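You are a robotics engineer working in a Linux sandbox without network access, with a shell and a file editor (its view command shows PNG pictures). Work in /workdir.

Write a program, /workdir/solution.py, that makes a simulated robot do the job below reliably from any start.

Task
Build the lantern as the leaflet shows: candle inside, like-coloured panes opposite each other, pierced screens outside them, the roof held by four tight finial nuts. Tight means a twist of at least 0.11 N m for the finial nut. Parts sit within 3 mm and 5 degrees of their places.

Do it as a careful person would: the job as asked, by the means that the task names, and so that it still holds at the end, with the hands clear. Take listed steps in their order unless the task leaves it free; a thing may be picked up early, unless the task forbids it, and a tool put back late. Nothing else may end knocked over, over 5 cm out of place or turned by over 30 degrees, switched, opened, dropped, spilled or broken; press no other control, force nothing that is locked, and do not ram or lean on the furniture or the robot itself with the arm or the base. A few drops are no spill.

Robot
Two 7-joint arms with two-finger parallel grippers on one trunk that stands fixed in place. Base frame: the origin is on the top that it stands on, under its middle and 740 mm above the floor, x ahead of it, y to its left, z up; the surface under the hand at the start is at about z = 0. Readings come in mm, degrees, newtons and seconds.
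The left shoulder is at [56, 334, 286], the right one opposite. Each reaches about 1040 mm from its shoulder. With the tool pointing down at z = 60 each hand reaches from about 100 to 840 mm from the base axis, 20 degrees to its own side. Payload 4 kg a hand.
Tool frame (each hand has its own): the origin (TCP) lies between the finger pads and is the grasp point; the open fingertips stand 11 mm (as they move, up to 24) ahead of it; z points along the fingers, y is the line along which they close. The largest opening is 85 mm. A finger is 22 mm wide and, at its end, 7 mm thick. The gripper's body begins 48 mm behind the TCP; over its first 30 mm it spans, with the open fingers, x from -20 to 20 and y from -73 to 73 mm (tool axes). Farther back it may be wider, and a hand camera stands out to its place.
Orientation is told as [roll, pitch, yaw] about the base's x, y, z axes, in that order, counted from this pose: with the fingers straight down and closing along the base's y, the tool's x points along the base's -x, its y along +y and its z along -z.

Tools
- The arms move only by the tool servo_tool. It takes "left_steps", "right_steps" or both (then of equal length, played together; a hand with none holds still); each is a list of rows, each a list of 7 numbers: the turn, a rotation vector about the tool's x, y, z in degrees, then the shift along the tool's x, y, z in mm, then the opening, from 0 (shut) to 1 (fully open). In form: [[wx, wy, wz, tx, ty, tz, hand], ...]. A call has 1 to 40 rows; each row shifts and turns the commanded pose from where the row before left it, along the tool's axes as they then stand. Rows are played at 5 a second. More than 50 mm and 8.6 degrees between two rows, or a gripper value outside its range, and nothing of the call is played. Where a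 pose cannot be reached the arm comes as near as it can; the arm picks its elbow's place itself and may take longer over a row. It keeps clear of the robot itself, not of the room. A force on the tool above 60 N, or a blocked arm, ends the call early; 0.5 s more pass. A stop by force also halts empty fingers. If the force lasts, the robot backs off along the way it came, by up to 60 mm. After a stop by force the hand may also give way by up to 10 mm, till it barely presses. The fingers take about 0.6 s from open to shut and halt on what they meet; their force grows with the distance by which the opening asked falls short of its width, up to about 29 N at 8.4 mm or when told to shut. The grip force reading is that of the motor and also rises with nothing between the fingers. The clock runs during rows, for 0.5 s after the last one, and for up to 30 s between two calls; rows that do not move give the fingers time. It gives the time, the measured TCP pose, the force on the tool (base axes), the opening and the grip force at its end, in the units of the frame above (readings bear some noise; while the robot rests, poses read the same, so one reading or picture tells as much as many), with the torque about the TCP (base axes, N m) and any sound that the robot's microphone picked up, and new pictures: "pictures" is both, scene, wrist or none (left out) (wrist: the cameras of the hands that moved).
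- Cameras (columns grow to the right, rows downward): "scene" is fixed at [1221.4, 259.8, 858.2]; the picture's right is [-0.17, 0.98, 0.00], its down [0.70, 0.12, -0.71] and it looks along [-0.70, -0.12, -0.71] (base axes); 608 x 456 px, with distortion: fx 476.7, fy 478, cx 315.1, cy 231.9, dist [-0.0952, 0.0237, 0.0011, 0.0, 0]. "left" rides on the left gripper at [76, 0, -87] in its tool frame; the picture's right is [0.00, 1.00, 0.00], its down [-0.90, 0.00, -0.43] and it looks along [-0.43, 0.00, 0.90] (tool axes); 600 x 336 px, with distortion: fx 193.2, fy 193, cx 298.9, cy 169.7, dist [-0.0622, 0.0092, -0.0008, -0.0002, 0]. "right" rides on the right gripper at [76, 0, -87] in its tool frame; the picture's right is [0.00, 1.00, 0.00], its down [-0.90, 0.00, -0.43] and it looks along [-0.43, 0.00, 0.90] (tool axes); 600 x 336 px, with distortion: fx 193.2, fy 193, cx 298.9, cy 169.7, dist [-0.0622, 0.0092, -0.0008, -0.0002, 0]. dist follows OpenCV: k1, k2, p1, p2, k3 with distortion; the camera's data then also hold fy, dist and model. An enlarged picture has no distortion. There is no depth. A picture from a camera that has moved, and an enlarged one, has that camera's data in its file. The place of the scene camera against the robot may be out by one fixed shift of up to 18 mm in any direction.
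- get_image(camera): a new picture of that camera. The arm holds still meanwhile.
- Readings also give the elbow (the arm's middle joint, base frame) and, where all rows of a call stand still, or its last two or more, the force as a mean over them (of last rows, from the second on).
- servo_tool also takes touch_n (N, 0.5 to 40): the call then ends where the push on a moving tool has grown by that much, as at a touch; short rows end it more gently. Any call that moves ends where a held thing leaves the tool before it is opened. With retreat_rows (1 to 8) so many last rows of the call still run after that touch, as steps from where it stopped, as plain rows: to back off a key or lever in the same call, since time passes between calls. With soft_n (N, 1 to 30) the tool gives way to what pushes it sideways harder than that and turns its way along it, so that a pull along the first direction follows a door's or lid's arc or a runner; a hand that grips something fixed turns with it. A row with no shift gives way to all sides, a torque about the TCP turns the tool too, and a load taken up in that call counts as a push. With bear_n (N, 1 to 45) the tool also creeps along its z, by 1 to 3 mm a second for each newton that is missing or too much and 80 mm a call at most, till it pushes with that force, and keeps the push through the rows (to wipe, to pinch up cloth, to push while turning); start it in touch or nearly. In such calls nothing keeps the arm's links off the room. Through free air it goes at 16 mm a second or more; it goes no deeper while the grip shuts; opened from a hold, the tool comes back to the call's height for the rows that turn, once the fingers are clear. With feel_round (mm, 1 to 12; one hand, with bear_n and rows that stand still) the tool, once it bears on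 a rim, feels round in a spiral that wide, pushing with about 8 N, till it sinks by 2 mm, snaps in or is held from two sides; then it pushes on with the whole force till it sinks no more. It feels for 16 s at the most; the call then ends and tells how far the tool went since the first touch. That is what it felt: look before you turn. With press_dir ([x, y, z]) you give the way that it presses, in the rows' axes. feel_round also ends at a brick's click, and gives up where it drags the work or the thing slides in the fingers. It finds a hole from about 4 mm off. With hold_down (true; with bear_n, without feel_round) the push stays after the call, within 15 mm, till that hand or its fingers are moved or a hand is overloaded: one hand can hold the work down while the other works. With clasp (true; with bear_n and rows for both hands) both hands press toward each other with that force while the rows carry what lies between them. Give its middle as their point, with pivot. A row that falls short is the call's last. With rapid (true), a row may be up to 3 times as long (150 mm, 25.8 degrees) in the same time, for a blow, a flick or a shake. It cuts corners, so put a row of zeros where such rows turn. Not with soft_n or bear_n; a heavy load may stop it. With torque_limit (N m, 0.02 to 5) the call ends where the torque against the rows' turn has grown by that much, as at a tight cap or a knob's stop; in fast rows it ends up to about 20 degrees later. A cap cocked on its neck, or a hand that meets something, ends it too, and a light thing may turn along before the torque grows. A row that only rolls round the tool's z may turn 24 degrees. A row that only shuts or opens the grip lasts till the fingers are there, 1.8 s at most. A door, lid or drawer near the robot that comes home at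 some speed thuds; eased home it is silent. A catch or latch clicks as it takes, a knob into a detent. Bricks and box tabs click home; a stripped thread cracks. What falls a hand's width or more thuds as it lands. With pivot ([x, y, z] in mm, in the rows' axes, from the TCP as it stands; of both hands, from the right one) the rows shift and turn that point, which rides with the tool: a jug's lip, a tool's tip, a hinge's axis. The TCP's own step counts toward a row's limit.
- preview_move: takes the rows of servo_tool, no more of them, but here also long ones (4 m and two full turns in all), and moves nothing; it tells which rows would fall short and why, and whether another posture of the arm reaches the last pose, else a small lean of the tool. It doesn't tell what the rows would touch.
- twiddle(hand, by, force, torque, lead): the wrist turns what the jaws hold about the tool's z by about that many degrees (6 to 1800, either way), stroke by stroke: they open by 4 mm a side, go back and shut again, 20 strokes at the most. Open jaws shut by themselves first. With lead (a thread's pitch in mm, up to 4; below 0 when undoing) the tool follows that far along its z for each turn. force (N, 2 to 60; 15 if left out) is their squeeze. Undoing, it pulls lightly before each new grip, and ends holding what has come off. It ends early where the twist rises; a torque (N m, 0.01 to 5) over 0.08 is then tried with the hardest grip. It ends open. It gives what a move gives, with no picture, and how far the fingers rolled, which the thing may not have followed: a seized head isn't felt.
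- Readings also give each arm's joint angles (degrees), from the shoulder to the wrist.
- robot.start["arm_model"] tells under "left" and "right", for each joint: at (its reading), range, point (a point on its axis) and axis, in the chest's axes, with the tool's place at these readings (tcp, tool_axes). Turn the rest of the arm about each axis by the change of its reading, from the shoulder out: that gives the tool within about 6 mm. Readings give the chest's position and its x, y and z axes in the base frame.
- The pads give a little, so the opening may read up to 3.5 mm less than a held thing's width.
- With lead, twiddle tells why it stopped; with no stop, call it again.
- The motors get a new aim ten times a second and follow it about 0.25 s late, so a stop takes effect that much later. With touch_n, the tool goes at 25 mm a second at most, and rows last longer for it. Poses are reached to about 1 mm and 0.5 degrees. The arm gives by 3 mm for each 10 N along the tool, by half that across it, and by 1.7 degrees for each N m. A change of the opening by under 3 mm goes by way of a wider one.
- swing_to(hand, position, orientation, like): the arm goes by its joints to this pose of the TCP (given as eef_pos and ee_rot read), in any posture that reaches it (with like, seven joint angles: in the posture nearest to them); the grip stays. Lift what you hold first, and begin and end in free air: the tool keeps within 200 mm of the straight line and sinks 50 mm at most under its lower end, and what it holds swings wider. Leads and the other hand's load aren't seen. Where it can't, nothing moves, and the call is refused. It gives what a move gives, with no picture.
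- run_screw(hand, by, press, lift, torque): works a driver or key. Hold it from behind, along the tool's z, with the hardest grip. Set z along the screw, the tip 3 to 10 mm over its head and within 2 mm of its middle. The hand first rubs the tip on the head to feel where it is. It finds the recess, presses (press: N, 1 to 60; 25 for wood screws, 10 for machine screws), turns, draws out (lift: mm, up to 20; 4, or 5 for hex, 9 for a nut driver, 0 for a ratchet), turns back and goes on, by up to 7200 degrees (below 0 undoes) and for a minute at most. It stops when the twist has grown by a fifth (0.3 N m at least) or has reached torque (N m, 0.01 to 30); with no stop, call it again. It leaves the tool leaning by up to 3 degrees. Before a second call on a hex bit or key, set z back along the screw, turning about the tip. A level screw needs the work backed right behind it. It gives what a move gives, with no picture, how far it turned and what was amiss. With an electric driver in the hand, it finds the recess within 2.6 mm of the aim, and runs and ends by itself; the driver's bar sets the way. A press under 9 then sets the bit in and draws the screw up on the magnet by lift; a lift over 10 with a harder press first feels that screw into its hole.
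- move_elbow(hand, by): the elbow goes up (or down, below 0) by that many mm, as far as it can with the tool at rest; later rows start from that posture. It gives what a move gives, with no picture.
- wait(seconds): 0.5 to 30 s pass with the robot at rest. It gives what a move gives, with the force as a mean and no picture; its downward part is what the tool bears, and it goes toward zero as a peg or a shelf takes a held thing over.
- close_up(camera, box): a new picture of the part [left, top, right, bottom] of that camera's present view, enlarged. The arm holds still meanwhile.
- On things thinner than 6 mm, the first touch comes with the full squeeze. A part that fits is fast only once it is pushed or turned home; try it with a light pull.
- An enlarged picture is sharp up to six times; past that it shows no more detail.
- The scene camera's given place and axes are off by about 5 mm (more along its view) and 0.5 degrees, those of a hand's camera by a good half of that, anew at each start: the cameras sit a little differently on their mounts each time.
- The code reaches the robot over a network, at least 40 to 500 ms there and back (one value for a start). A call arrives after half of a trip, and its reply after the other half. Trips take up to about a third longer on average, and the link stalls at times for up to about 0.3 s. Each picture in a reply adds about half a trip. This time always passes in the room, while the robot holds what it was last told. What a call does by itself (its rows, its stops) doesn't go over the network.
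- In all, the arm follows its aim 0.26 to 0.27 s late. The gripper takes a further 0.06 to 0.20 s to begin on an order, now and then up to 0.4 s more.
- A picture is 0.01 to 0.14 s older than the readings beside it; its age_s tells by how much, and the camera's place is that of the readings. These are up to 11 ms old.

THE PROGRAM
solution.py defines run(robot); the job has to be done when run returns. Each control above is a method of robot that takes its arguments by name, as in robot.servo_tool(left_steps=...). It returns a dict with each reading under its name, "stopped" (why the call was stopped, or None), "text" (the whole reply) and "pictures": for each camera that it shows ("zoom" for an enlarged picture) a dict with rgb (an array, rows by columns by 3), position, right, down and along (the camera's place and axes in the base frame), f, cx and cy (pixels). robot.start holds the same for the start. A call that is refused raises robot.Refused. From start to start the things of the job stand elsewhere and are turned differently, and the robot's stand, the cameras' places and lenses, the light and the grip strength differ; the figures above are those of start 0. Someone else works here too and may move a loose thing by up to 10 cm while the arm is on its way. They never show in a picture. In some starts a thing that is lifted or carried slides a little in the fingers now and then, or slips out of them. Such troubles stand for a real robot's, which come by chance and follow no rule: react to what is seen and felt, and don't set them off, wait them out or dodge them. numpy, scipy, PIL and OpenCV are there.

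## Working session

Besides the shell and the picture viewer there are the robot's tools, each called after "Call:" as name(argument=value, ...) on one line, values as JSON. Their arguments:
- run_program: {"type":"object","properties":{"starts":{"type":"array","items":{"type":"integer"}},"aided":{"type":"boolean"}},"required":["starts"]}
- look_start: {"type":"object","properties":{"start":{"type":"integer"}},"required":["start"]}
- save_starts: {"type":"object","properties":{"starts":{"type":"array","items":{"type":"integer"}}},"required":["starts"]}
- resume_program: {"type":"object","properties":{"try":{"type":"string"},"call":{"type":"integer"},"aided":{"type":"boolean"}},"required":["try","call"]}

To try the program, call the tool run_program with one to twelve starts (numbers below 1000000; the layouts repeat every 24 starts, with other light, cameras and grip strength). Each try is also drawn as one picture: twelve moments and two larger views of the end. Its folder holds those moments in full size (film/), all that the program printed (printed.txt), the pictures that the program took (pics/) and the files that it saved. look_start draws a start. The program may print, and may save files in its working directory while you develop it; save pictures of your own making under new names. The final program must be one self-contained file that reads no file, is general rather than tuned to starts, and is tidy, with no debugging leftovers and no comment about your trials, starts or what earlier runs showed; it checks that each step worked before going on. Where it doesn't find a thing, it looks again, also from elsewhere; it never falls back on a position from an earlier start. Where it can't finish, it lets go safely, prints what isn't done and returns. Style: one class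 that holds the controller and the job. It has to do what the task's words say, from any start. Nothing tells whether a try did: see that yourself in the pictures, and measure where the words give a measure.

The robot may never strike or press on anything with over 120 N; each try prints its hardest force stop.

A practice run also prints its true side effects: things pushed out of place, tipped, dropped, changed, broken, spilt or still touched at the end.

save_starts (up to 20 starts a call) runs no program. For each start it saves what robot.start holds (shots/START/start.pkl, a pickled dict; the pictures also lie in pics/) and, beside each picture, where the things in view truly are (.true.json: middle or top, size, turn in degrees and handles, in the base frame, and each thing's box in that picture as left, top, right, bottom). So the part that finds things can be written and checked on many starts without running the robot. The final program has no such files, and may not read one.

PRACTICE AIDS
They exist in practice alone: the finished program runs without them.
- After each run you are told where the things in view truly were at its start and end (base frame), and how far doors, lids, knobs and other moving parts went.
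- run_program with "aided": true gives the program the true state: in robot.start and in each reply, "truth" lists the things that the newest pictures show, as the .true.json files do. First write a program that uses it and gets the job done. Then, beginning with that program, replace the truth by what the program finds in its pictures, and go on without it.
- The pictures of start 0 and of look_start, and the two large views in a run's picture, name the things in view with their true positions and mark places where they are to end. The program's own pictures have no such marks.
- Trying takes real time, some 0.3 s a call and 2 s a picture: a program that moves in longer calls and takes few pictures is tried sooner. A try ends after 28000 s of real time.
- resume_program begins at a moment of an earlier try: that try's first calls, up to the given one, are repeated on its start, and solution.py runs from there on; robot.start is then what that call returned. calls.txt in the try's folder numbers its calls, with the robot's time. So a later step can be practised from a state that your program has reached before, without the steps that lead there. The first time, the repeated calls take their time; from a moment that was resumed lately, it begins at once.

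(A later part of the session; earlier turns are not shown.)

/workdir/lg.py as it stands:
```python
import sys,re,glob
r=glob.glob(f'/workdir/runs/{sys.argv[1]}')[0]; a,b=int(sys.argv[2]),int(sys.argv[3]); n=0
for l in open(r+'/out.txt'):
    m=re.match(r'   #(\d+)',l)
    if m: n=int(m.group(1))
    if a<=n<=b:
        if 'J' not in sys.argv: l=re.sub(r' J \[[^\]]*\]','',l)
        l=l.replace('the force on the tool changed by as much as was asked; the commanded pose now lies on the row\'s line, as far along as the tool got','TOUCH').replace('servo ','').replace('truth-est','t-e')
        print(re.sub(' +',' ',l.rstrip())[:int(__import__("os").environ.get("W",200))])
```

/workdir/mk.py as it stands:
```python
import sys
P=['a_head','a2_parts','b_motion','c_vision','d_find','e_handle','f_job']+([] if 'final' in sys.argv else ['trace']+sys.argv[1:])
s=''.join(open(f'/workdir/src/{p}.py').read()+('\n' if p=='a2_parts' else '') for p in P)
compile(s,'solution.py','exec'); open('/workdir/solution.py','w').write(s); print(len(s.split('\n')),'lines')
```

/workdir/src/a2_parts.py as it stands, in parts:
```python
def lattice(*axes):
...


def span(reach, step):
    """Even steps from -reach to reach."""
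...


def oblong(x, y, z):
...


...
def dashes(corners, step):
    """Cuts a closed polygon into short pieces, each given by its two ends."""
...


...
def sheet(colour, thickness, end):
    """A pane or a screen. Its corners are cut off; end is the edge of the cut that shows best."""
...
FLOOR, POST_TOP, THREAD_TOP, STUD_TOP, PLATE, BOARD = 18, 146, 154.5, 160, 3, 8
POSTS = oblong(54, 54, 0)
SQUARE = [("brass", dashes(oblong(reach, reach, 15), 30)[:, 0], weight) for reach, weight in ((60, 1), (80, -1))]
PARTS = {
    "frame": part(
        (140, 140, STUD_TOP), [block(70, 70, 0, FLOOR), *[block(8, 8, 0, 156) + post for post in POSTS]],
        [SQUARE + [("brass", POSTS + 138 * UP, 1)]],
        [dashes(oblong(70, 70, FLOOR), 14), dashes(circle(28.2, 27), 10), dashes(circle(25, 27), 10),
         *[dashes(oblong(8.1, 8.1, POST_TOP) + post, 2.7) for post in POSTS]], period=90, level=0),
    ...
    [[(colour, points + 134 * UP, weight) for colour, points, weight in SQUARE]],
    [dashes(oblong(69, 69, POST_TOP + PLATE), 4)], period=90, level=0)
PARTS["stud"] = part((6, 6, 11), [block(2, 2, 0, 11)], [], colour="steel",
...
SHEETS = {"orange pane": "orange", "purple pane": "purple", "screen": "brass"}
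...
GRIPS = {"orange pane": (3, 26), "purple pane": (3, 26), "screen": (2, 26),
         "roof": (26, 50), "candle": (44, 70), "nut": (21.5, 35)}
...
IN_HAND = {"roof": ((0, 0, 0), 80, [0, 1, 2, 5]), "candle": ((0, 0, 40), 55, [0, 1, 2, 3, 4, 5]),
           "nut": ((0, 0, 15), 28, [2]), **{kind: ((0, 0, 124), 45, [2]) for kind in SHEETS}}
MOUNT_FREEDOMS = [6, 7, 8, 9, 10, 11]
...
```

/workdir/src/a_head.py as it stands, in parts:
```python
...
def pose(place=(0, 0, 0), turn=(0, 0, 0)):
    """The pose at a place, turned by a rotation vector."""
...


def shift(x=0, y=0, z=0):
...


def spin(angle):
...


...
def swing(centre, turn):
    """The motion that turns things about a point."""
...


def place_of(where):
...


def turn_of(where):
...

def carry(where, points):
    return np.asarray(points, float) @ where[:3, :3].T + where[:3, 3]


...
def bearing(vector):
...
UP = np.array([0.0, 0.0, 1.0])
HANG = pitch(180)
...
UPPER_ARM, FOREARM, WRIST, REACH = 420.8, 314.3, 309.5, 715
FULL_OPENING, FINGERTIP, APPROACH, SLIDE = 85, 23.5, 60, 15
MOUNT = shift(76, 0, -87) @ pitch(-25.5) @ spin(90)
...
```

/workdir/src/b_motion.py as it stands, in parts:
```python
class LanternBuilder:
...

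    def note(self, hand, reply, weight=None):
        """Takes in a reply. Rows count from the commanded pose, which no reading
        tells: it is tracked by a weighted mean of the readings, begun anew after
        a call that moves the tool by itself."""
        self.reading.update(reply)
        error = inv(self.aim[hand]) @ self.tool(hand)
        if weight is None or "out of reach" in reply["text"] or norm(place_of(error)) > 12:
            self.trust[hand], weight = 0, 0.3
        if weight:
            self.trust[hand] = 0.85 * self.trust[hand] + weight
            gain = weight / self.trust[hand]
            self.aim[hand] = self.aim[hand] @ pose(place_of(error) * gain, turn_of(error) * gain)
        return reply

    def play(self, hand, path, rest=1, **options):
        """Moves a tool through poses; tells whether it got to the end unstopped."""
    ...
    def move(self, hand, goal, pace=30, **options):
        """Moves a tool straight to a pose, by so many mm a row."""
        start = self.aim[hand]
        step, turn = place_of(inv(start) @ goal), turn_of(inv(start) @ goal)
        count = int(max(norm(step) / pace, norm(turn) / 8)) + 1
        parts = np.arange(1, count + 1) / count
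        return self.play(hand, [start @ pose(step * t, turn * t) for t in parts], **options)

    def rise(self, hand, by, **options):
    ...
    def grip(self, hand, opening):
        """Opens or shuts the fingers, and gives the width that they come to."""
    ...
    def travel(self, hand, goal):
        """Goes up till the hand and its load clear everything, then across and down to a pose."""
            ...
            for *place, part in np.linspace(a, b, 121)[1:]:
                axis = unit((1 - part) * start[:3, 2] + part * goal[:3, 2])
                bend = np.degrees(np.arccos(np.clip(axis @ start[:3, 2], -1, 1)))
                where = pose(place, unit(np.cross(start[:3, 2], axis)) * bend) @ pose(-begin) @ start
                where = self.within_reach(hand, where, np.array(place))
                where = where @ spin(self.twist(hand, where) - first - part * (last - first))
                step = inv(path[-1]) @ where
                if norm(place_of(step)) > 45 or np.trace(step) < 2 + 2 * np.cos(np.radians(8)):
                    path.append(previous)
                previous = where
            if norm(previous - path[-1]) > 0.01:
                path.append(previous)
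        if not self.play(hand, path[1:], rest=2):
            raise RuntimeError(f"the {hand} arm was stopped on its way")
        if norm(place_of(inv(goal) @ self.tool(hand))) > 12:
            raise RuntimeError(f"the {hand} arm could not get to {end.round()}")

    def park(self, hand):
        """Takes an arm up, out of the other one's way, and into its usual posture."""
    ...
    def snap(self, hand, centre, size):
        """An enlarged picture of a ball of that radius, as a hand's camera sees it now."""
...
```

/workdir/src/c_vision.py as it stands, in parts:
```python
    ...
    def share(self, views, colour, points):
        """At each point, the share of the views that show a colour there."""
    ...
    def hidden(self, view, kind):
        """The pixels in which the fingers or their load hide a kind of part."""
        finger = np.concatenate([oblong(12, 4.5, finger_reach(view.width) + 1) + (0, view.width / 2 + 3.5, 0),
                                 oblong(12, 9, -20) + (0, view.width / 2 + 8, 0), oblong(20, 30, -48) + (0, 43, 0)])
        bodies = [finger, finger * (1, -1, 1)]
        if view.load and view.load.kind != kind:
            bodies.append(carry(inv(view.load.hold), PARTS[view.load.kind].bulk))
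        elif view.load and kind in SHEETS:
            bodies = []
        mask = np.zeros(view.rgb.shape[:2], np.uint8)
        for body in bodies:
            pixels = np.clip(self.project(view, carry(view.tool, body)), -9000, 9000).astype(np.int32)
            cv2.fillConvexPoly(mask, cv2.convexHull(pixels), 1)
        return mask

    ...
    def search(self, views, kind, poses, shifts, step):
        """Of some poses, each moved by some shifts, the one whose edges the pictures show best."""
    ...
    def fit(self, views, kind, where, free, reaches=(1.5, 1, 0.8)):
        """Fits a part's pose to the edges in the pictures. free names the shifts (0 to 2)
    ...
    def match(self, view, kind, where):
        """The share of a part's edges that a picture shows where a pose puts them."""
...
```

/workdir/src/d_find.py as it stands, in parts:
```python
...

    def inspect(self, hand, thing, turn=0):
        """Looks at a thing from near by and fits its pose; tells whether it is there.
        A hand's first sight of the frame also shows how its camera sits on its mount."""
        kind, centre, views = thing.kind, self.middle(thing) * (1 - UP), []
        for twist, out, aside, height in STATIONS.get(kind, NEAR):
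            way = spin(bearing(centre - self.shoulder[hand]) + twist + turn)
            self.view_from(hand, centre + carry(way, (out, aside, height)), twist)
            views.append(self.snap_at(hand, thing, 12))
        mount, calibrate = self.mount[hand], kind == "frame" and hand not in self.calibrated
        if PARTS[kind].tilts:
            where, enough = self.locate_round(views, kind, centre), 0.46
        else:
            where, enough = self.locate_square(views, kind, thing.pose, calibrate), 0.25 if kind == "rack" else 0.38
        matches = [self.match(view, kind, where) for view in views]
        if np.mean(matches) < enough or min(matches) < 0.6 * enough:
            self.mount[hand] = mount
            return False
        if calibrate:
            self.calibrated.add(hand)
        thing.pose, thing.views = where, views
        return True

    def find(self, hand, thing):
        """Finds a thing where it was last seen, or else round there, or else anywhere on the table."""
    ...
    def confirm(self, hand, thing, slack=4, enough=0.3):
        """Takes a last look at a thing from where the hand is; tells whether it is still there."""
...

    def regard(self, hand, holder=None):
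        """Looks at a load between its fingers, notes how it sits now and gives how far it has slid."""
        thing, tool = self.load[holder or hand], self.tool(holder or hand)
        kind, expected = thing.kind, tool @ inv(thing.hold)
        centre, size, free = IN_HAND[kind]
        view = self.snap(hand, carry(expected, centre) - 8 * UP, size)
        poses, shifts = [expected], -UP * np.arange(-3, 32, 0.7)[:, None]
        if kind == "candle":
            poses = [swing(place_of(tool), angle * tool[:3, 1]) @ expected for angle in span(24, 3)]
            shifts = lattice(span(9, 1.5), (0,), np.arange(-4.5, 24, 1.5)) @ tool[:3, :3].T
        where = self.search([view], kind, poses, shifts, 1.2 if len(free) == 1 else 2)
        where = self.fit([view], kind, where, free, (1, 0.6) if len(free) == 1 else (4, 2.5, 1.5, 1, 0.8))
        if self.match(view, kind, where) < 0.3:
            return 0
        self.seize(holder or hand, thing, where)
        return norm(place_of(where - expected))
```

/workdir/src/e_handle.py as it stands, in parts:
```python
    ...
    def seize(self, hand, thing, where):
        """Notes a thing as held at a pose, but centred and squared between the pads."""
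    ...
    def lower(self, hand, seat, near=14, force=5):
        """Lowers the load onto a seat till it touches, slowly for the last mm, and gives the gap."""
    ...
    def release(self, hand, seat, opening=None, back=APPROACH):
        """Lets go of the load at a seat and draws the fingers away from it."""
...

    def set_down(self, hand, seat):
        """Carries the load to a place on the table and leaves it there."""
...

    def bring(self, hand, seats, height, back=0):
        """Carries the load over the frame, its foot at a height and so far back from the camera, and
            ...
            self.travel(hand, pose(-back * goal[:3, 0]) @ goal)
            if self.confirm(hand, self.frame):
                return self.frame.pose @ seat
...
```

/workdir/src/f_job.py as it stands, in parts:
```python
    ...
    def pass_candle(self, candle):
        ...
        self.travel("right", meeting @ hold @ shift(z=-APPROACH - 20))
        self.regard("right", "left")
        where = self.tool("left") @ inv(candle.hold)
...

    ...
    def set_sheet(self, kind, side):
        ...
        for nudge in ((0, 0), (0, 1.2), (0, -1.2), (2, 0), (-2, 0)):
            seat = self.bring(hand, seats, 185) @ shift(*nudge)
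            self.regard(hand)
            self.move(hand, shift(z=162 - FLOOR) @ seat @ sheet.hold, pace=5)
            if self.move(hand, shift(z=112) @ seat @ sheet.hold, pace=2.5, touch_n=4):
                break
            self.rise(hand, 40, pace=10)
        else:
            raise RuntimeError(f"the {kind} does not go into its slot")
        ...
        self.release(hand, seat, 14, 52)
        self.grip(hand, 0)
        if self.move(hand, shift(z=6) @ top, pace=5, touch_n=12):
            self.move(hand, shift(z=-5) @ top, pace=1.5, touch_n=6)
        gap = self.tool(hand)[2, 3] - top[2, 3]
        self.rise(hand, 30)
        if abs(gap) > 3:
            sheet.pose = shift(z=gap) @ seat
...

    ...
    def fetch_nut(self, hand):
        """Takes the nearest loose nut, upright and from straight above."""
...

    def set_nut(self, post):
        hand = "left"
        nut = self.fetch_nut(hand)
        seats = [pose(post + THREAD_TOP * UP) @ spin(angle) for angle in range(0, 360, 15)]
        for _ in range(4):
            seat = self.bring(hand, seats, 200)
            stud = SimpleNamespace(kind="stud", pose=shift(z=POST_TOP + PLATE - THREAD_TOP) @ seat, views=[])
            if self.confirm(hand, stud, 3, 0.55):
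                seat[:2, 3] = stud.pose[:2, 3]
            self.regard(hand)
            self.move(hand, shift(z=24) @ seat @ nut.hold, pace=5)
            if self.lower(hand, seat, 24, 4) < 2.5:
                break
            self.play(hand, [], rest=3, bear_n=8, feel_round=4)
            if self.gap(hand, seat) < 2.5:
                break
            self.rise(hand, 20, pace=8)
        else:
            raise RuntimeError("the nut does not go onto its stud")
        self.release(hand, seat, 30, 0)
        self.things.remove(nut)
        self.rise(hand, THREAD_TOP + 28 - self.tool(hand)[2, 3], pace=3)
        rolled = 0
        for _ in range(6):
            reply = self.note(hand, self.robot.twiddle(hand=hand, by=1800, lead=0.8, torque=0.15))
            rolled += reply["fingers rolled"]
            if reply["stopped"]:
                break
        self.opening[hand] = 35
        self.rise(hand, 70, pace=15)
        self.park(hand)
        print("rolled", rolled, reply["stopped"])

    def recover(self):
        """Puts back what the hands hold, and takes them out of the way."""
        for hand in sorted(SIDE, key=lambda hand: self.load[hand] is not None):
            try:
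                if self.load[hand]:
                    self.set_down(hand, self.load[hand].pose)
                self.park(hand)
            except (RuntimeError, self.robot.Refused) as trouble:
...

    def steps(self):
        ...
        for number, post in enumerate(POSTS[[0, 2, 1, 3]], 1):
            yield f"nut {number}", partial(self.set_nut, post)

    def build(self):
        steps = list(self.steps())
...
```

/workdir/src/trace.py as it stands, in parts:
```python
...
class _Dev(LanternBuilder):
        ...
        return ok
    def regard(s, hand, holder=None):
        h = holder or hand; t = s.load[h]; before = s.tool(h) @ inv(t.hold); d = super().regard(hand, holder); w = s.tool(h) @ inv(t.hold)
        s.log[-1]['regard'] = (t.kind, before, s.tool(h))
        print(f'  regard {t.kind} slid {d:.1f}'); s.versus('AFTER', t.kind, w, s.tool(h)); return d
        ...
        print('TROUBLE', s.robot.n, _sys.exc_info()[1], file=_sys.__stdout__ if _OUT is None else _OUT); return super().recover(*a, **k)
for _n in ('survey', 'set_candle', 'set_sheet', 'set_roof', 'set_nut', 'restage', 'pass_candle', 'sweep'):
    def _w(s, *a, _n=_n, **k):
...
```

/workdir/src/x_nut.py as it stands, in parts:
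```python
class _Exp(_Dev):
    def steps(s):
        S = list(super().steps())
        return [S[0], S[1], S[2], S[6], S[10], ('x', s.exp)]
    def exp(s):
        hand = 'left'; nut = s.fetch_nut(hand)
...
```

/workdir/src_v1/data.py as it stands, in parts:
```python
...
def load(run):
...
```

```bash
cd /workdir && cp -r src src_v2 && python3 - <<'E'
import re
def sub(f,a,b,n=1):
    p=f'/workdir/src/{f}.py'; s=open(p).read(); assert s.count(a)==n,(f,a,s.count(a)); open(p,'w').write(s.replace(a,b))
sub('a_head','''def carry(where, points):''','''def between(start, goal, pace):
    """Poses that lead straight to a goal, by no more than so many mm and 8 degrees a step."""
    step, turn = place_of(inv(start) @ goal), turn_of(inv(start) @ goal)
    count = int(max(norm(step) / pace, norm(turn) / 8.1)) + 1
    return [start @ pose(step * part, turn * part) for part in np.arange(1, count + 1) / count]


def carry(where, points):''')
sub('a_head','85, 23.5, 60, 15','85, 23.5, 60, 25')
sub('b_motion','''        start = self.aim[hand]
        step, turn = place_of(inv(start) @ goal), turn_of(inv(start) @ goal)
        count = int(max(norm(step) / pace, norm(turn) / 8)) + 1
        parts = np.arange(1, count + 1) / count
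        return self.play(hand, [start @ pose(step * t, turn * t) for t in parts], **options)
''','''        return self.play(hand, between(self.aim[hand], goal, pace), **options)
''')
sub('b_motion','''                    path.append(previous)
                previous = where
            if norm(previous - path[-1]) > 0.01:
                path.append(previous)
''','''                    path += between(path[-1], previous, 46)
                previous = where
            if norm(previous - path[-1]) > 0.01:
                path += between(path[-1], previous, 46)
''')
sub('b_motion','''    def note(self, hand''','''    def push(self, hand):
        """The upward force on a tool."""
        return self.reading[hand + "_force"][2]

    def note(self, hand''')
sub('a2_parts','''[dashes(oblong(69, 69, POST_TOP + PLATE), 4)], period=90, level=0)''','''[dashes(oblong(69, 69, POST_TOP + PLATE)[::-1], 4)], colour="brass", period=90, level=0)''')
sub('a2_parts','''           "nut": ((0, 0, 15), 28, [2]), **{kind: ((0, 0, 124), 45, [2]) for kind in SHEETS}}''','''           "nut": ((0, 0, 15), 28, [2])}''')
sub('c_vision','''        elif view.load and kind in SHEETS:
            bodies = []
''','')
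sub('d_find','''        if np.mean(matches) < enough or min(matches) < 0.6 * enough:
''','''        if np.mean(matches) < enough or min(matches) < 0.6 * enough or self.miscoloured(views, kind, where):
''')
sub('d_find','''    def inspect(self''','''    def miscoloured(self, views, kind, where):
        """Whether a sheet's upper edge shows that it is of another kind."""
        rim = carry(where, lattice(span(36, 6), (0,), (124,)))[None]
        return kind in SHEETS and any((self.share(views, colour, rim).mean() > 0.12) != (colour == SHEETS[kind])
                                      for colour in ("orange", "purple"))

    def inspect(self''')
s=open('/workdir/src/d_find.py').read(); i=s.index('    def regard(')
open('/workdir/src/d_find.py','w').write(s[:i]+'''    def confirm_seat(self, hand, seat):
        """Takes a last look at the frame or, once the roof hides that, at the bare stud under a seat."""
        if self.frame.kind == "frame":
            return self.confirm(hand, self.frame)
        expected = self.frame.pose @ shift(*seat[:2, 3], POST_TOP + PLATE)
        stud = SimpleNamespace(kind="stud", pose=expected, views=[])
        seen = self.confirm(hand, stud, 8, 0.55)
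        self.frame.pose = pose(place_of(stud.pose - expected)) @ self.frame.pose
        return seen

    def regard(self, hand):
        """Looks at the load between the fingers, notes how it sits now and gives how far it has slid."""
        thing, tool = self.load[hand], self.tool(hand)
        kind, expected = thing.kind, tool @ inv(thing.hold)
        if kind not in IN_HAND:
            return 0
        centre, size, free = IN_HAND[kind]
        view = self.snap(hand, carry(expected, centre) - 8 * UP, size)
        poses, shifts = [expected], -UP * np.arange(-3, 32, 0.7)[:, None]
        if kind == "candle":
            poses = [swing(place_of(tool), angle * tool[:3, 1]) @ expected for angle in span(24, 3)]
            shifts = lattice(span(15, 1.5), (0,), np.arange(-4.5, 24, 1.5)) @ tool[:3, :3].T
        where = self.search([view], kind, poses, shifts, 1.2 if len(free) == 1 else 2)
        where = self.fit([view], kind, where, free, (1, 0.6) if len(free) == 1 else (4, 2.5, 1.5, 1, 0.8))
        if self.match(view, kind, where) < 0.3:
            return 0
        self.seize(hand, thing, where)
        return norm(place_of(where - expected))
''')
sub('e_handle','''            if self.confirm(hand, self.frame):''','''            if self.confirm_seat(hand, seat):''')
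sub('e_handle','''    def set_down(self''','''    def probe(self, hand, goal):
        """Presses the shut fingertips down to a tool pose, and gives how far above it they are held up."""
        self.grip(hand, 0)
        if self.move(hand, shift(z=8) @ goal, pace=5, touch_n=12):
            self.move(hand, shift(z=-5) @ goal, pace=1.5, touch_n=6)
        gap = self.tool(hand)[2, 3] - goal[2, 3]
        self.rise(hand, 30)
        return gap

    def set_down(self''')
sub('f_job','''        self.regard("right", "left")''','''        self.regard("left")''')
sub('f_job','''            seat = self.bring(hand, seats, 185) @ shift(*nudge)
            self.regard(hand)
            self.move(hand, shift(z=162 - FLOOR) @ seat @ sheet.hold, pace=5)
            if self.move(hand, shift(z=112) @ seat @ sheet.hold, pace=2.5, touch_n=4):
                break
            self.rise(hand, 40, pace=10)
''','''            seat = self.bring(hand, seats, 195) @ shift(*nudge)
            if self.lower(hand, shift(z=116) @ seat, 40, 4) < 0:
                break
            self.rise(hand, 40, pace=10)
''')
sub('f_job','''        self.grip(hand, 0)
        if self.move(hand, shift(z=6) @ top, pace=5, touch_n=12):
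            self.move(hand, shift(z=-5) @ top, pace=1.5, touch_n=6)
        gap = self.tool(hand)[2, 3] - top[2, 3]
        self.rise(hand, 30)
''','''        gap = self.probe(hand, top)
''')
s=open('/workdir/src/f_job.py').read(); i=s.index('    def set_nut('); j=s.index('    def recover(')
open('/workdir/src/f_job.py','w').write(s[:i]+'''    def set_nut(self, post):
        """Starts a nut on a stud: a light pull after the first part of a turn tells that the thread has taken."""
        hand = "left"
        nut = self.fetch_nut(hand)
        seats = [pose(post + THREAD_TOP * UP) @ spin(angle) for angle in range(0, 360, 15)]
        for _ in range(4):
            seat = self.bring(hand, seats, 200)
            self.regard(hand)
            self.move(hand, shift(z=24) @ seat @ nut.hold, pace=5)
            if self.lower(hand, seat, 24, 4) > 2.5:
                self.play(hand, [], rest=3, bear_n=8, feel_round=4)
            if abs(self.gap(hand, seat)) < 3.5:
                self.move(hand, self.aim[hand] @ spin(60), bear_n=3)
            self.rise(hand, 3 + 0.3 * self.push(hand), pace=1, rest=3)
            if self.push(hand) < -3:
                break
            self.rise(hand, 20, pace=5, touch_n=5)
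        else:
            raise RuntimeError("the nut does not take on its stud")
        self.rise(hand, -2, pace=1)
        self.release(hand, seat, back=25)
        self.things.remove(nut)

    def tighten(self, post):
        """Runs a nut down till it is tight, and feels by its tip that it sits on the roof."""
        hand = "left"
        if norm(place_of(self.tool(hand)) - carry(self.frame.pose, post + STUD_TOP * UP)) > 90:
            self.find(hand, self.frame)
        foot = carry(self.frame.pose, post)
        over = pose(foot) @ spin(bearing(foot - self.shoulder[hand]) + 180) @ HANG
        self.opening[hand] = GRIPS["nut"][1]
        self.travel(hand, shift(z=THREAD_TOP + 60) @ over)
        if not self.move(hand, shift(z=THREAD_TOP + 28) @ over, pace=3, touch_n=5):
            raise RuntimeError("the fingers do not go round the nut")
        for _ in range(5):
            stop = self.note(hand, self.robot.twiddle(hand=hand, by=1800, lead=0.8, torque=TORQUE))["stopped"]
            if stop:
                break
        self.opening[hand] = GRIPS["nut"][1]
        self.rise(hand, 45, pace=10)
        tip = POST_TOP + PLATE + PARTS["nut"].size[2] + FINGERTIP
        gap = self.probe(hand, shift(z=tip - self.aim[hand][2, 3]) @ self.aim[hand])
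        if "rose to the torque" not in str(stop) or abs(gap) > 2.5:
            raise RuntimeError("the nut is not tight on the roof")
        self.park(hand)

'''+s[j:])
sub('f_job','''partial(self.set_nut, post)
''','''partial(self.set_nut, post)
            yield f"tightening nut {number}", partial(self.tighten, post)
''')
sub('a2_parts','''POSTS = oblong(54, 54, 0)
''','''POSTS = oblong(54, 54, 0)
TORQUE = 0.2  # N m: well over what counts as tight, and under what makes the fingers slip.
''')
sub('trace','''    def regard(s, hand, holder=None):
        h = holder or hand; t = s.load[h]; before = s.tool(h) @ inv(t.hold); d = super().regard(hand, holder); w = s.tool(h) @ inv(t.hold)
''','''    def probe(s, *a):
        g = super().probe(*a); print(f'  probe {g:.1f}'); return g
    def regard(s, hand):
        h = hand; t = s.load[h]; before = s.tool(h) @ inv(t.hold); d = super().regard(hand); w = s.tool(h) @ inv(t.hold)
        if t.kind in SHEETS: return d
''')
sub('trace',"'set_nut', ","'set_nut', 'tighten', ")
open('/workdir/src/x_nut.py','w').write('''class _Exp(_Dev):
    def steps(s):
        S = list(super().steps())
        return [S[0], *S[10:]]
''')
E
python3 mk.py x_nut
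```

```text
1219 lines
```

Call:
run_program(starts=[8,12,14], aided=true)

```text
start 8: the program ran to its end; ended at 1147 s after 239 calls; force stops 0; side effects: none; picture: runs/021_start8/film.png
truly, at the start (base frame, mm): lantern frame middle [453.0, 92.0, 80.0], turned -133.0 degrees; pierced screen middle [230.0, -208.0, 70.0], turned -42.0 degrees; pierced screen middle [265.0, -169.0, 70.0], turned -42.0 degrees; pierced screen middle [300.0, -131.0, 70.0], turned -42.0 degrees; pierced screen middle [334.0, -92.0, 70.0], turned -42.0 degrees; orange pane middle [134.0, -120.0, 70.0], turned -42.0 degrees; purple pane middle [169.0, -81.0, 70.0], turned -42.0 degrees; orange pane middle [204.0, -43.0, 70.0], turned -42.0 degrees; purple pane middle [239.0, -4.0, 70.0], turned -42.0 degrees; pillar candle middle [720.0, 445.0, 22.0], turned 135.0 degrees; lantern roof middle [543.0, 302.0, 48.0], turned -134.0 degrees; finial nut middle [534.0, -25.0, 15.0], turned 72.0 degrees; finial nut middle [700.0, 122.0, 15.0], turned 17.0 degrees; finial nut middle [676.0, 249.0, 23.0], turned -148.0 degrees; finial nut middle [756.0, 167.0, 15.0], turned -146.0 degrees; lantern leaflet middle [436.0, 523.0, 133.0], turned 51.0 degrees
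truly, at the end (base frame, mm): lantern frame middle [442.0, 93.0, 80.0], turned -140.0 degrees; pierced screen middle [230.0, -208.0, 70.0], turned -42.0 degrees; pierced screen middle [265.0, -169.0, 70.0], turned -42.0 degrees; pierced screen middle [300.0, -131.0, 70.0], turned -42.0 degrees; pierced screen middle [334.0, -92.0, 70.0], turned -42.0 degrees; orange pane middle [134.0, -120.0, 70.0], turned -42.0 degrees; purple pane middle [169.0, -81.0, 70.0], turned -42.0 degrees; orange pane middle [204.0, -43.0, 70.0], turned -42.0 degrees; purple pane middle [239.0, -4.0, 70.0], turned -42.0 degrees; pillar candle middle [720.0, 445.0, 22.0], turned 135.0 degrees; lantern roof middle [442.0, 93.0, 186.0], turned -140.0 degrees; finial nut middle [449.0, 169.0, 164.0], turned -6.0 degrees; finial nut middle [366.0, 100.0, 164.0], turned -1.0 degrees; finial nut middle [435.0, 17.0, 164.0], turned -175.0 degrees; finial nut middle [518.0, 86.0, 164.0], turned 134.0 degrees; lantern leaflet middle [436.0, 523.0, 133.0], turned 51.0 degrees
TROUBLE 140 the nut slipped out of the fingers
TROUBLE 172 the nut is not tight on the roof
The lantern is built. 239 calls

start 12: the program ran to its end; ended at 1116 s after 218 calls; force stops 0; side effects: none; picture: runs/021_start12/film.png
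truly, at the start (base frame, mm): lantern frame middle [307.0, 173.0, 80.0], turned 25.0 degrees; pierced screen middle [222.0, -201.0, 70.0], turned -46.0 degrees; pierced screen middle [260.0, -165.0, 70.0], turned -46.0 degrees; pierced screen middle [297.0, -128.0, 70.0], turned -46.0 degrees; pierced screen middle [334.0, -92.0, 70.0], turned -46.0 degrees; orange pane middle [132.0, -107.0, 70.0], turned -46.0 degrees; purple pane middle [170.0, -71.0, 70.0], turned -46.0 degrees; orange pane middle [207.0, -34.0, 70.0], turned -46.0 degrees; purple pane middle [244.0, 2.0, 70.0], turned -46.0 degrees; pillar candle middle [684.0, 481.0, 43.0], turned 93.0 degrees; lantern roof middle [544.0, 272.0, 48.0], turned -134.0 degrees; finial nut middle [454.0, 22.0, 15.0], turned -172.0 degrees; finial nut middle [686.0, 97.0, 15.0], turned -136.0 degrees; finial nut middle [735.0, 158.0, 15.0], turned 176.0 degrees; finial nut middle [787.0, 260.0, 23.0], turned 1.0 degrees; lantern leaflet middle [441.0, 531.0, 133.0], turned 31.0 degrees
truly, at the end (base frame, mm): lantern frame middle [302.0, 163.0, 80.0], turned 23.0 degrees; pierced screen middle [222.0, -201.0, 70.0], turned -46.0 degrees; pierced screen middle [260.0, -165.0, 70.0], turned -46.0 degrees; pierced screen middle [297.0, -128.0, 70.0], turned -46.0 degrees; pierced screen middle [334.0, -92.0, 70.0], turned -46.0 degrees; orange pane middle [132.0, -107.0, 70.0], turned -46.0 degrees; purple pane middle [170.0, -71.0, 70.0], turned -46.0 degrees; orange pane middle [207.0, -34.0, 70.0], turned -46.0 degrees; purple pane middle [244.0, 2.0, 70.0], turned -46.0 degrees; pillar candle middle [684.0, 481.0, 43.0], turned 93.0 degrees; lantern roof middle [303.0, 164.0, 186.0], turned -157.0 degrees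; finial nut middle [330.0, 234.0, 164.0], turned -158.0 degrees; finial nut middle [274.0, 92.0, 164.0], turned -164.0 degrees; finial nut middle [231.0, 191.0, 164.0], turned 148.0 degrees; finial nut middle [373.0, 135.0, 164.0], turned -94.0 degrees; lantern leaflet middle [441.0, 531.0, 133.0], turned 31.0 degrees
TROUBLE 119 the fingers do not go round the nut
The lantern is built. 218 calls

start 14: the program ran to its end; ended at 1176 s after 220 calls; force stops 0; side effects: none; picture: runs/021_start14/film.png
truly, at the start (base frame, mm): lantern frame middle [352.0, 130.0, 80.0], turned 123.0 degrees; pierced screen middle [253.0, -228.0, 70.0], turned -53.0 degrees; pierced screen middle [295.0, -196.0, 70.0], turned -53.0 degrees; pierced screen middle [336.0, -165.0, 70.0], turned -53.0 degrees; pierced screen middle [378.0, -134.0, 70.0], turned -53.0 degrees; orange pane middle [176.0, -123.0, 70.0], turned -53.0 degrees; purple pane middle [217.0, -92.0, 70.0], turned -53.0 degrees; orange pane middle [258.0, -61.0, 70.0], turned -53.0 degrees; purple pane middle [300.0, -29.0, 70.0], turned -53.0 degrees; pillar candle middle [737.0, 432.0, 43.0], turned -118.0 degrees; lantern roof middle [565.0, 194.0, 48.0], turned 141.0 degrees; finial nut middle [650.0, 69.0, 23.0], turned -57.0 degrees; finial nut middle [685.0, 86.0, 23.0], turned 41.0 degrees; finial nut middle [761.0, 137.0, 23.0], turned 42.0 degrees; finial nut middle [768.0, 369.0, 15.0], turned 46.0 degrees; lantern sheet board middle [277.0, -128.0, 15.0], turned 37.0 degrees
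truly, at the end (base frame, mm): lantern frame middle [362.0, 140.0, 80.0], turned 119.0 degrees; pierced screen middle [253.0, -228.0, 70.0], turned -53.0 degrees; pierced screen middle [295.0, -196.0, 70.0], turned -53.0 degrees; pierced screen middle [336.0, -165.0, 70.0], turned -53.0 degrees; pierced screen middle [378.0, -134.0, 70.0], turned -53.0 degrees; orange pane middle [176.0, -123.0, 70.0], turned -53.0 degrees; purple pane middle [217.0, -92.0, 70.0], turned -53.0 degrees; orange pane middle [258.0, -61.0, 70.0], turned -53.0 degrees; purple pane middle [300.0, -29.0, 70.0], turned -53.0 degrees; pillar candle middle [737.0, 432.0, 43.0], turned -118.0 degrees; lantern roof middle [363.0, 142.0, 186.0], turned 119.0 degrees; finial nut middle [383.0, 214.0, 164.0], turned -159.0 degrees; finial nut middle [342.0, 67.0, 164.0], turned 5.0 degrees; finial nut middle [436.0, 120.0, 164.0], turned -109.0 degrees; finial nut middle [289.0, 161.0, 164.0], turned 7.0 degrees; lantern leaflet middle [466.0, 479.0, 133.0], turned 55.0 degrees
TROUBLE 88 the fingers do not go round the nut
The lantern is built. 220 calls
```

```bash
cd /workdir; W=190 python3 lg.py 021_start14 58 110 | grep -v -E "HELD|match|AFTER"
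```

```text
 #58 121s l [325.4, 168.7, 268.4] [0.1, 0.0, 123.3] o 26.0 F [-0.2, -0.7, -2.0]
 confirm frame True [ 0.1 -0.1 0. ]
 frame t-e [0.1 0.1 0. ] yaw -0.3 tilt 0 0.0
 regard roof slid 0.2
 #61 125s l [351.8, 132.2, 252.1] [0.2, 0.0, 123.3] o 26.0 F [-0.3, 0.8, -1.5]
 #62 130s l [351.1, 131.5, 222.1] [0.2, 0.0, 123.3] o 26.0 F [0.0, 0.7, -2.3] stopped in row 23 (left hand): TOUCH
 lower 0.7
 #63 132s l [351.2, 131.3, 222.2] [0.2, 0.0, 123.3] o 49.8 F [-1.2, -0.8, -0.7]
 #64 134s l [350.7, 133.1, 281.9] [0.1, 0.0, 123.3] o 49.8 F [0.1, 0.0, 0.1]
STEP set_nut [] # 64 cpu 12
 #65 136s l [510.4, 30.0, 295.7] [0.1, 0.0, 145.9] o 84.7 F [0.1, 0.2, -0.5]
 #67 139s l [586.9, 202.3, 296.3] [0.2, 0.1, 166.2] o 84.7 F [-0.7, -0.1, 0.8]
 inspect left nut True [649.1 69.7 8. ] y0.0 t0.0
 nut t-e [ 0.9 -0.7 0. ] yaw 3.0 tilt 0 0.0
 choose nut ('take tw35 lean0 hold', '[ 0. 0. 24.] y180.0 t180.0', False) 0.1s
 #69 144s l [650.7, 70.2, 88.9] [0.2, -0.1, 180.0] o 34.8 F [0.9, 0.4, 0.1]
 confirm nut True [ 0.1 -0. 0. ]
 nut t-e [ 0.8 -0.7 0. ] yaw 3.0 tilt 0 0.0
 #71 146s l [649.9, 69.2, 81.6] [0.2, -0.1, 179.9] o 34.8 F [1.2, -0.1, 0.2]
 #72 150s l [647.8, 69.4, 33.2] [0.2, -0.1, 179.9] o 34.8 F [0.3, 1.1, -0.6]
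 #73 152s l [648.0, 69.4, 33.5] [0.2, -0.1, 179.9] o 21.6 F [0.5, 0.0, -0.5]
 #74 153s l [648.5, 70.1, 53.4] [0.2, -0.1, 179.9] o 21.6 F [0.1, -0.5, -1.5]
 regard nut slid 4.3
 #76 159s l [368.5, 206.5, 231.0] [0.0, -0.1, 108.4] o 21.6 F [-0.1, 0.3, -0.6]
 confirm stud True [-0.4 0.5 0. ]
 regard nut slid 0.1
 #79 161s l [367.6, 206.4, 208.9] [0.0, -0.1, 108.4] o 21.6 F [-0.2, 0.6, -0.5]
 #80 166s l [367.2, 207.1, 189.6] [0.0, -0.1, 108.4] o 21.6 F [-0.6, 0.2, -0.8] stopped in row 17 (left hand): TOUCH
 lower 5.2
 #81 182s l [370.4, 215.0, 181.2] [0.2, 0.3, 107.2] o 21.6 F [-3.3, -6.3, 8.6] the left tool went since the first touch: [3.6, 8.2, -2.6]
 #82 185s l [370.3, 215.0, 181.1] [-0.4, 0.0, 47.6] o 21.6 F [-1.4, -6.5, 2.3]
 #83 187s l [369.7, 217.7, 180.7] [0.0, 0.1, 47.4] o 21.6 F [-1.7, -4.1, -3.7]
 #84 189s l [369.7, 217.7, 180.7] [-0.1, 0.1, 47.5] o 21.6 F [-1.1, -4.0, 0.8]
 #85 190s l [370.0, 219.1, 181.0] [-0.1, 0.1, 47.5] o 35.2 F [0.0, 0.1, 0.1]
 #86 192s l [369.6, 218.6, 206.5] [-0.1, 0.1, 47.5] o 35.2 F [0.9, -0.3, 0.0]
STEP tighten [] # 86 cpu 15
 #87 197s l [367.8, 205.7, 214.1] [-0.2, -0.1, 158.1] o 35.2 F [0.8, -0.1, -0.2]
 #88 200s l [368.9, 206.6, 194.7] [-0.3, -0.1, 158.0] o 35.7 F [0.9, 1.7, 0.2] stopped in row 9 (left hand): TOUCH
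tightening nut 1: the fingers do not go round the nut
 #89 202s l [440.7, 399.0, 378.3] [-0.2, -0.1, -179.9] o 35.4 F [-0.3, -0.3, 0.0]
 #90 204s r [339.8, -370.9, 376.5] [0.3, 0.0, -179.8] o 85.2 F [-0.5, -0.1, 0.0]
STEP tighten [] # 90 cpu 16
 #91 207s l [263.3, 133.9, 333.0] [-0.1, -0.2, 136.1] o 84.5 F [0.4, -0.1, 0.3]
 #93 210s l [316.5, 210.7, 333.8] [0.0, -0.1, 155.5] o 84.5 F [-0.2, 0.8, 0.0]
 inspect left lantern True [351.8 142.3 0. ] y33.4 t0.0
 #95 212s l [367.3, 217.6, 214.2] [-0.1, -0.2, 160.0] o 35.2 F [0.0, -0.7, -0.3]
 #96 215s l [365.9, 218.2, 183.2] [0.0, -0.2, 160.0] o 35.2 F [-0.3, -0.4, 0.1]
 #97 278s twidd l [368.1, 216.5, 181.4] [0.8, -0.2, -80.5] o 31.9 F [0.0, 0.1, -0.7] fingers rolled: 960.0 | strokes: 6
 #98 349s twidd l [368.3, 216.8, 181.0] [0.2, -0.5, -81.2] o 31.9 F [-0.2, 0.2, 0.0] fingers rolled: 900.0 | strokes: 6
 #99 395s twidd l [368.0, 216.9, 180.4] [-0.5, 0.4, 125.0] o 32.7 F [0.0, -0.1, 0.4] fingers rolled: 250.0 | strokes: 5 | stopped: the twist at the wrist rose to the torque asked for
 #100 397s l [369.2, 217.7, 225.8] [-0.5, 0.4, 125.0] o 34.9 F [0.4, 0.1, 0.3]
 #101 399s l [369.2, 217.6, 225.6] [-0.5, 0.4, 125.0] o 0.0 F [0.0, 0.6, 0.5]
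 #102 401s l [369.3, 217.5, 209.9] [-0.5, 0.4, 125.0] o 0.0 F [-0.3, -1.1, -0.2]
 #103 404s l [368.7, 216.0, 202.6] [-0.5, 0.3, 125.0] o 0.0 F [0.0, 0.1, 0.6] stopped in row 10 (left hand): TOUCH
 #104 405s l [369.8, 215.2, 232.7] [-0.6, 0.4, 125.0] o 0.0 F [0.6, 0.0, 0.8]
 probe 0.1
 #105 408s l [439.4, 398.3, 376.5] [0.1, 0.3, 179.8] o 0.0 F [0.5, 0.5, 0.5]
STEP set_nut [] # 105 cpu 17
 #106 411s l [545.0, 37.0, 296.8] [0.0, 0.0, 149.0] o 85.3 F [0.7, 0.3, -0.5]
 #108 414s l [616.2, 219.4, 297.3] [0.2, 0.1, 168.7] o 85.3 F [-0.2, 0.1, -0.4]
 inspect left nut True [683.9 86.3 8. ] y0.0 t0.0
 nut t-e [ 1.1 -0.3 0. ] yaw -4.0 tilt 0 0.0
 choose nut ('take tw-29 lean0 hold', '[ 0. 0. 24.] y180.0 t180.0', False) 0.1s
 #110 420s l [686.1, 84.7, 91.8] [-0.1, 0.2, 119.9] o 35.7 F [-0.3, 0.0, -0.4]
 confirm nut True [0.4 0.3 0. ]
 nut t-e [ 0.7 -0.6 0. ] yaw -4.0 tilt 0 0.0
```

```bash
cd /workdir && W=190 python3 lg.py 021_start8 134 185 | grep -v -E "HELD|match|AFTER"; for d in runs/021_*; do echo $d $(awk '/STEP set_nut/{f=1; printf "| "} f&&/  (lower|probe)/{printf "%s%s ",substr($1,1,1),$2}' $d/out.txt); done
```

```text
 #135 594s l [697.7, 122.3, 76.3] [0.1, 0.0, 150.0] o 35.4 F [-0.3, -0.6, 0.2]
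 #136 598s l [699.1, 123.5, 23.1] [0.1, 0.0, 150.0] o 35.4 F [-0.3, -0.5, 0.9]
 #137 599s l [699.4, 123.2, 24.1] [0.0, 0.1, 150.0] o 21.5 F [0.3, 0.8, 2.6]
 #138 601s l [699.5, 123.4, 43.4] [0.1, 0.0, 150.0] o 21.5 F [0.3, 0.2, -1.6]
 regard nut slid 0.7
 #140 604s l [524.6, 100.7, 278.7] [-0.1, 0.4, 147.3] o 0.0 F [-0.7, -2.1, 1.4] heard: thud | stopped in row 12 (left hand): the held thing left the tool; the commanded pose is now the measu
nut 3: the nut slipped out of the fingers
 #141 607s l [441.7, 402.9, 376.9] [0.0, 0.1, 180.0] o 0.0 F [-0.2, 0.0, 0.8]
 #142 608s r [339.3, -370.1, 376.3] [0.0, -0.1, -179.9] o 85.1 F [0.4, -0.3, 0.2]
STEP set_nut [] # 142 cpu 26
 #143 612s l [563.5, 67.1, 295.6] [0.0, -0.2, 152.3] o 85.1 F [-0.9, 0.1, -0.7]
 #145 614s l [620.7, 249.8, 297.4] [-0.1, -0.1, 172.2] o 85.1 F [1.2, 0.5, 1.1]
 inspect left nut True [695.1 117.5 0. ] y0.0 t0.0
 nut t-e [-0.1 0.5 0. ] yaw 3.0 tilt 0 0.0
 choose nut ('take tw-32 lean0 hold', '[ 0. 0. 24.] y180.0 t180.0', False) 0.1s
 #147 619s l [694.7, 119.7, 82.3] [0.0, -0.1, 120.1] o 34.7 F [0.2, 0.9, -1.0]
 confirm nut True [-0.1 -0. 0. ]
 nut t-e [-0. 0.5 0. ] yaw 3.0 tilt 0 0.0
 #149 621s l [695.0, 119.1, 75.1] [-0.1, -0.1, 120.1] o 34.7 F [-0.1, 0.0, -0.4]
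 #150 624s l [696.7, 117.7, 24.4] [-0.1, -0.1, 120.1] o 34.7 F [0.0, -0.3, 0.0]
 #151 626s l [696.7, 117.7, 24.7] [-0.1, -0.1, 120.2] o 21.2 F [-1.3, 0.2, 0.5]
 #152 627s l [696.2, 118.1, 44.0] [-0.1, -0.1, 120.1] o 21.2 F [0.4, 0.6, -0.2]
 regard nut slid 1.4
 #154 632s l [376.2, 89.5, 222.3] [0.4, -0.2, 138.0] o 21.2 F [0.5, -0.2, -0.1]
 confirm stud True [ 0.5 -2.3 0. ]
 regard nut slid 0.0
 #157 634s l [377.9, 87.0, 201.9] [0.1, 0.1, 138.0] o 21.2 F [-0.2, -0.2, -0.9]
 #158 638s l [376.9, 87.1, 183.6] [0.1, 0.1, 137.9] o 21.2 F [0.3, -0.3, 0.1] stopped in row 14 (left hand): TOUCH
 lower 5.7
 #159 654s l [366.9, 91.5, 177.8] [0.5, 0.3, 137.5] o 21.0 F [-7.7, -8.9, 10.0] the left tool went since the first touch: [-9.4, 4.5, -0.6]
 #160 656s l [366.6, 97.9, 177.5] [0.4, 0.0, 77.9] o 21.0 F [-7.3, 1.1, 3.3]
 #161 659s l [367.8, 98.3, 178.6] [0.8, 0.0, 77.8] o 21.0 F [-3.5, 0.3, -3.6]
 #162 660s l [367.2, 98.5, 178.1] [0.6, 0.0, 77.8] o 21.0 F [-6.4, 1.1, -0.7]
 #163 662s l [366.5, 98.6, 177.5] [0.5, 0.0, 77.7] o 34.8 F [0.3, -0.5, -0.3]
 #164 664s l [369.9, 98.2, 203.4] [0.3, 0.0, 77.8] o 34.8 F [0.8, -0.4, 0.1]
STEP tighten [] # 164 cpu 29
 #165 667s l [377.0, 86.1, 214.8] [0.0, 0.4, 142.5] o 34.8 F [-0.1, -0.9, -0.4]
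 #166 670s l [378.6, 86.1, 183.2] [0.0, 0.4, 142.5] o 34.8 F [0.6, -0.6, -0.1]
 #167 672s twidd l [382.2, 84.5, 184.0] [0.1, 0.5, 142.5] o 0.2 F [0.1, -0.8, 0.3] fingers rolled: 0.0 | strokes: 0 | stopped: the grip shut on nothing
 #168 674s l [381.0, 84.4, 229.1] [0.1, 0.5, 142.5] o 34.7 F [0.7, 0.4, 0.3]
 #169 676s l [380.9, 84.5, 229.1] [0.1, 0.4, 142.5] o 0.3 F [-0.5, 0.2, -0.2]
 #170 678s l [381.6, 85.2, 210.1] [0.1, 0.4, 142.5] o 0.3 F [1.3, -0.1, 0.3]
 #171 680s l [382.4, 83.8, 198.2] [0.1, 0.4, 142.5] o 0.3 F [-0.1, -0.2, 0.7]
 #172 682s l [382.5, 84.4, 227.9] [0.0, 0.7, 142.5] o 0.3 F [-0.2, -0.7, -0.3]
 probe -4.3
tightening nut 3: the nut is not tight on the roof
 #173 685s l [441.4, 401.4, 375.5] [0.2, 0.1, -179.9] o 0.3 F [0.1, 0.3, 0.7]
 #174 686s r [339.3, -370.2, 376.3] [0.0, -0.1, -179.9] o 85.1 F [0.0, 0.9, -0.1]
STEP tighten [] # 174 cpu 30
 #175 689s l [361.8, 87.0, 332.6] [-0.1, 0.0, 141.4] o 85.2 F [-0.6, 0.2, -0.2]
 #177 691s l [415.3, 175.3, 333.5] [0.1, 0.1, 155.7] o 85.2 F [-0.4, -1.5, 0.8]
 inspect left lantern True [442.5 92.9 0. ] y40.3 t0.0
 #179 694s l [366.1, 98.9, 214.7] [0.1, 0.1, 143.1] o 34.7 F [0.5, -0.5, 0.2]
 #180 697s l [365.6, 98.8, 183.2] [0.1, 0.1, 143.1] o 34.7 F [0.1, 0.7, -1.0]
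 #181 760s twidd l [365.9, 99.5, 182.1] [-0.4, -0.2, -87.1] o 32.1 F [0.9, -0.1, -0.3] fingers rolled: 950.0 | strokes: 6
 #182 831s twidd l [365.7, 100.0, 179.8] [0.2, 0.0, -87.1] o 32.1 F [0.0, 0.0, -0.5] fingers rolled: 900.0 | strokes: 6
 #183 867s twidd l [365.7, 100.2, 179.5] [-0.2, 0.4, 73.8] o 32.1 F [1.1, 0.2, 1.5] fingers rolled: 244.0 | strokes: 4 | stopped: the twist at the wrist rose to the torque asked for
 #184 869s l [364.6, 101.7, 225.8] [-0.2, 0.4, 73.8] o 35.0 F [-0.6, 0.1, -0.2]
 #185 871s l [364.6, 101.7, 225.8] [-0.2, 0.4, 73.8] o 0.0 F [-0.2, -0.7, -0.5]
runs/021_start12 | l0.6 p0.3 | l6.3 p0.3 | l-0.0 p0.4 | l-0.1 l-0.7 p0.1
runs/021_start14 | l5.2 p0.1 | l2.4 p0.2 | l-0.4 p0.3 | l-0.4 l5.2 p0.2
runs/021_start8 | l0.0 p0.4 | l0.1 p0.2 | | l5.7 p-4.3 p0.3 | l-1.2 l-0.8 p0.3
```

```bash
cd /workdir && for s in 8 12 14; do python3 - <<E
import re
L=open('/workdir/runs/021_start$s/out.txt').read().split('\n')
for i,l in enumerate(L):
    if l.startswith('  lower') and re.search(r'\[[\d. -]+, [\d. -]+, 1[78]\d\.\d\]',L[i-1]):
        print(l, ' || '.join(re.sub(r'.*?\[[^,]*, [^,]*, ([^\]]*)\].* F (\[[^\]]*\]).*',r'\1 \2',x) for x in L[i-1:i+6] if x.startswith('   #')))
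E
done; grep -h "regard" runs/021_*/out.txt | awk '{printf "%s:%s ",$2,$4}'
```

```text
  lower 0.0 179.7 [0.2, 0.7, -0.5] || 179.5 [0.0, 3.3, 2.8] || 179.6 [-0.9, 1.9, -3.4] || 179.6 [-2.1, 3.7, -1.1] || 179.5 [0.8, 0.1, -0.6] || 204.9 [-1.1, 0.2, -0.4]
  lower 0.1 179.8 [-0.2, -0.1, 0.4] || 179.6 [-0.3, 0.5, 3.6] || 179.9 [-0.2, 0.4, -8.2] || 179.6 [-0.5, -0.8, -5.8] || 179.6 [-0.6, -0.1, -0.1] || 206.1 [0.1, -0.5, 0.3]
  lower 5.7 183.6 [0.3, -0.3, 0.1] || 177.8 [-7.7, -8.9, 10.0] || 177.5 [-7.3, 1.1, 3.3] || 178.6 [-3.5, 0.3, -3.6] || 178.1 [-6.4, 1.1, -0.7] || 177.5 [0.3, -0.5, -0.3]
  lower -0.8 177.8 [0.0, 0.4, 0.4] || 177.8 [3.7, 0.2, 3.2] || 178.0 [3.5, -0.6, -4.3] || 177.8 [3.4, -0.1, -1.4] || 178.9 [0.0, -0.1, -0.1] || 203.2 [0.7, 0.5, -0.3]
  lower 0.6 177.9 [0.2, 0.4, 0.4] || 177.8 [-1.9, 0.6, 1.2] || 178.2 [-1.1, -1.6, -9.3] || 177.9 [0.9, 0.1, -4.0] || 178.7 [0.0, -0.1, 1.1] || 203.4 [1.3, 0.4, -0.4]
  lower 6.3 184.5 [0.3, -0.5, 0.1] || 177.7 [2.5, 7.4, 7.8] || 177.5 [1.0, 7.0, 2.6] || 177.5 [0.2, 2.2, -9.5] || 177.4 [1.2, 3.1, -5.2] || 177.3 [-0.4, 0.7, -0.6]
  lower -0.0 178.3 [0.0, -0.1, -0.5] || 178.2 [-0.5, 1.6, 4.2] || 179.5 [1.2, -0.4, -11.1] || 179.0 [-1.9, 0.6, -6.0] || 179.2 [0.4, -0.2, 0.6] || 205.2 [-0.2, -0.1, -0.5]
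  lower -0.7 178.4 [0.3, 0.3, 0.4] || 178.3 [0.3, 1.0, 3.9] || 178.4 [-2.1, 1.1, -9.9] || 178.3 [-3.7, 2.4, -4.6] || 178.3 [-0.7, 0.4, 0.6] || 204.2 [-0.1, 0.5, 0.0]
  lower 5.2 189.6 [-0.6, 0.2, -0.8] || 181.2 [-3.3, -6.3, 8.6] || 181.1 [-1.4, -6.5, 2.3] || 180.7 [-1.7, -4.1, -3.7] || 180.7 [-1.1, -4.0, 0.8] || 181.0 [0.0, 0.1, 0.1]
  lower 2.4 181.2 [0.2, -0.3, 0.0] || 181.1 [0.6, 0.6, 2.6] || 181.4 [-0.1, -0.5, -7.6] || 181.1 [-1.2, -0.9, -3.2] || 181.4 [-1.2, 0.1, 0.0] || 206.2 [-0.7, 0.1, 0.3]
  lower -0.4 177.9 [-0.5, 2.8, 0.8] || 177.7 [-0.4, 3.4, 1.3] || 178.4 [-2.6, 1.1, -5.1] || 178.0 [-3.5, 1.7, -2.5] || 177.9 [0.5, -0.3, -0.2] || 202.9 [0.3, 0.6, -0.3]
  lower 5.2 183.9 [-0.8, -1.1, -0.7] || 177.8 [-6.5, 1.2, 6.5] || 177.7 [-8.5, 3.4, 3.6] || 177.4 [-3.4, 1.6, -7.7] || 177.4 [-5.9, 2.3, -4.7] || 177.3 [-1.4, 0.5, 0.3]
roof:0.5 roof:0.4 nut:1.4 nut:0.0 nut:1.1 nut:0.0 nut:0.7 nut:0.1 nut:0.5 nut:0.1 nut:0.1 nut:0.0 roof:1.3 roof:0.2 nut:4.3 nut:0.1 nut:1.0 nut:0.0 nut:0.6 nut:0.9 nut:0.2 nut:0.9 nut:0.2 nut:0.0 roof:0.6 roof:1.4 nut:1.1 nut:2.1 nut:0.9 nut:0.0 nut:0.7 nut:1.4 nut:0.0 nut:0.1 nut:0.6 nut:0.0 nut:0.0 
```

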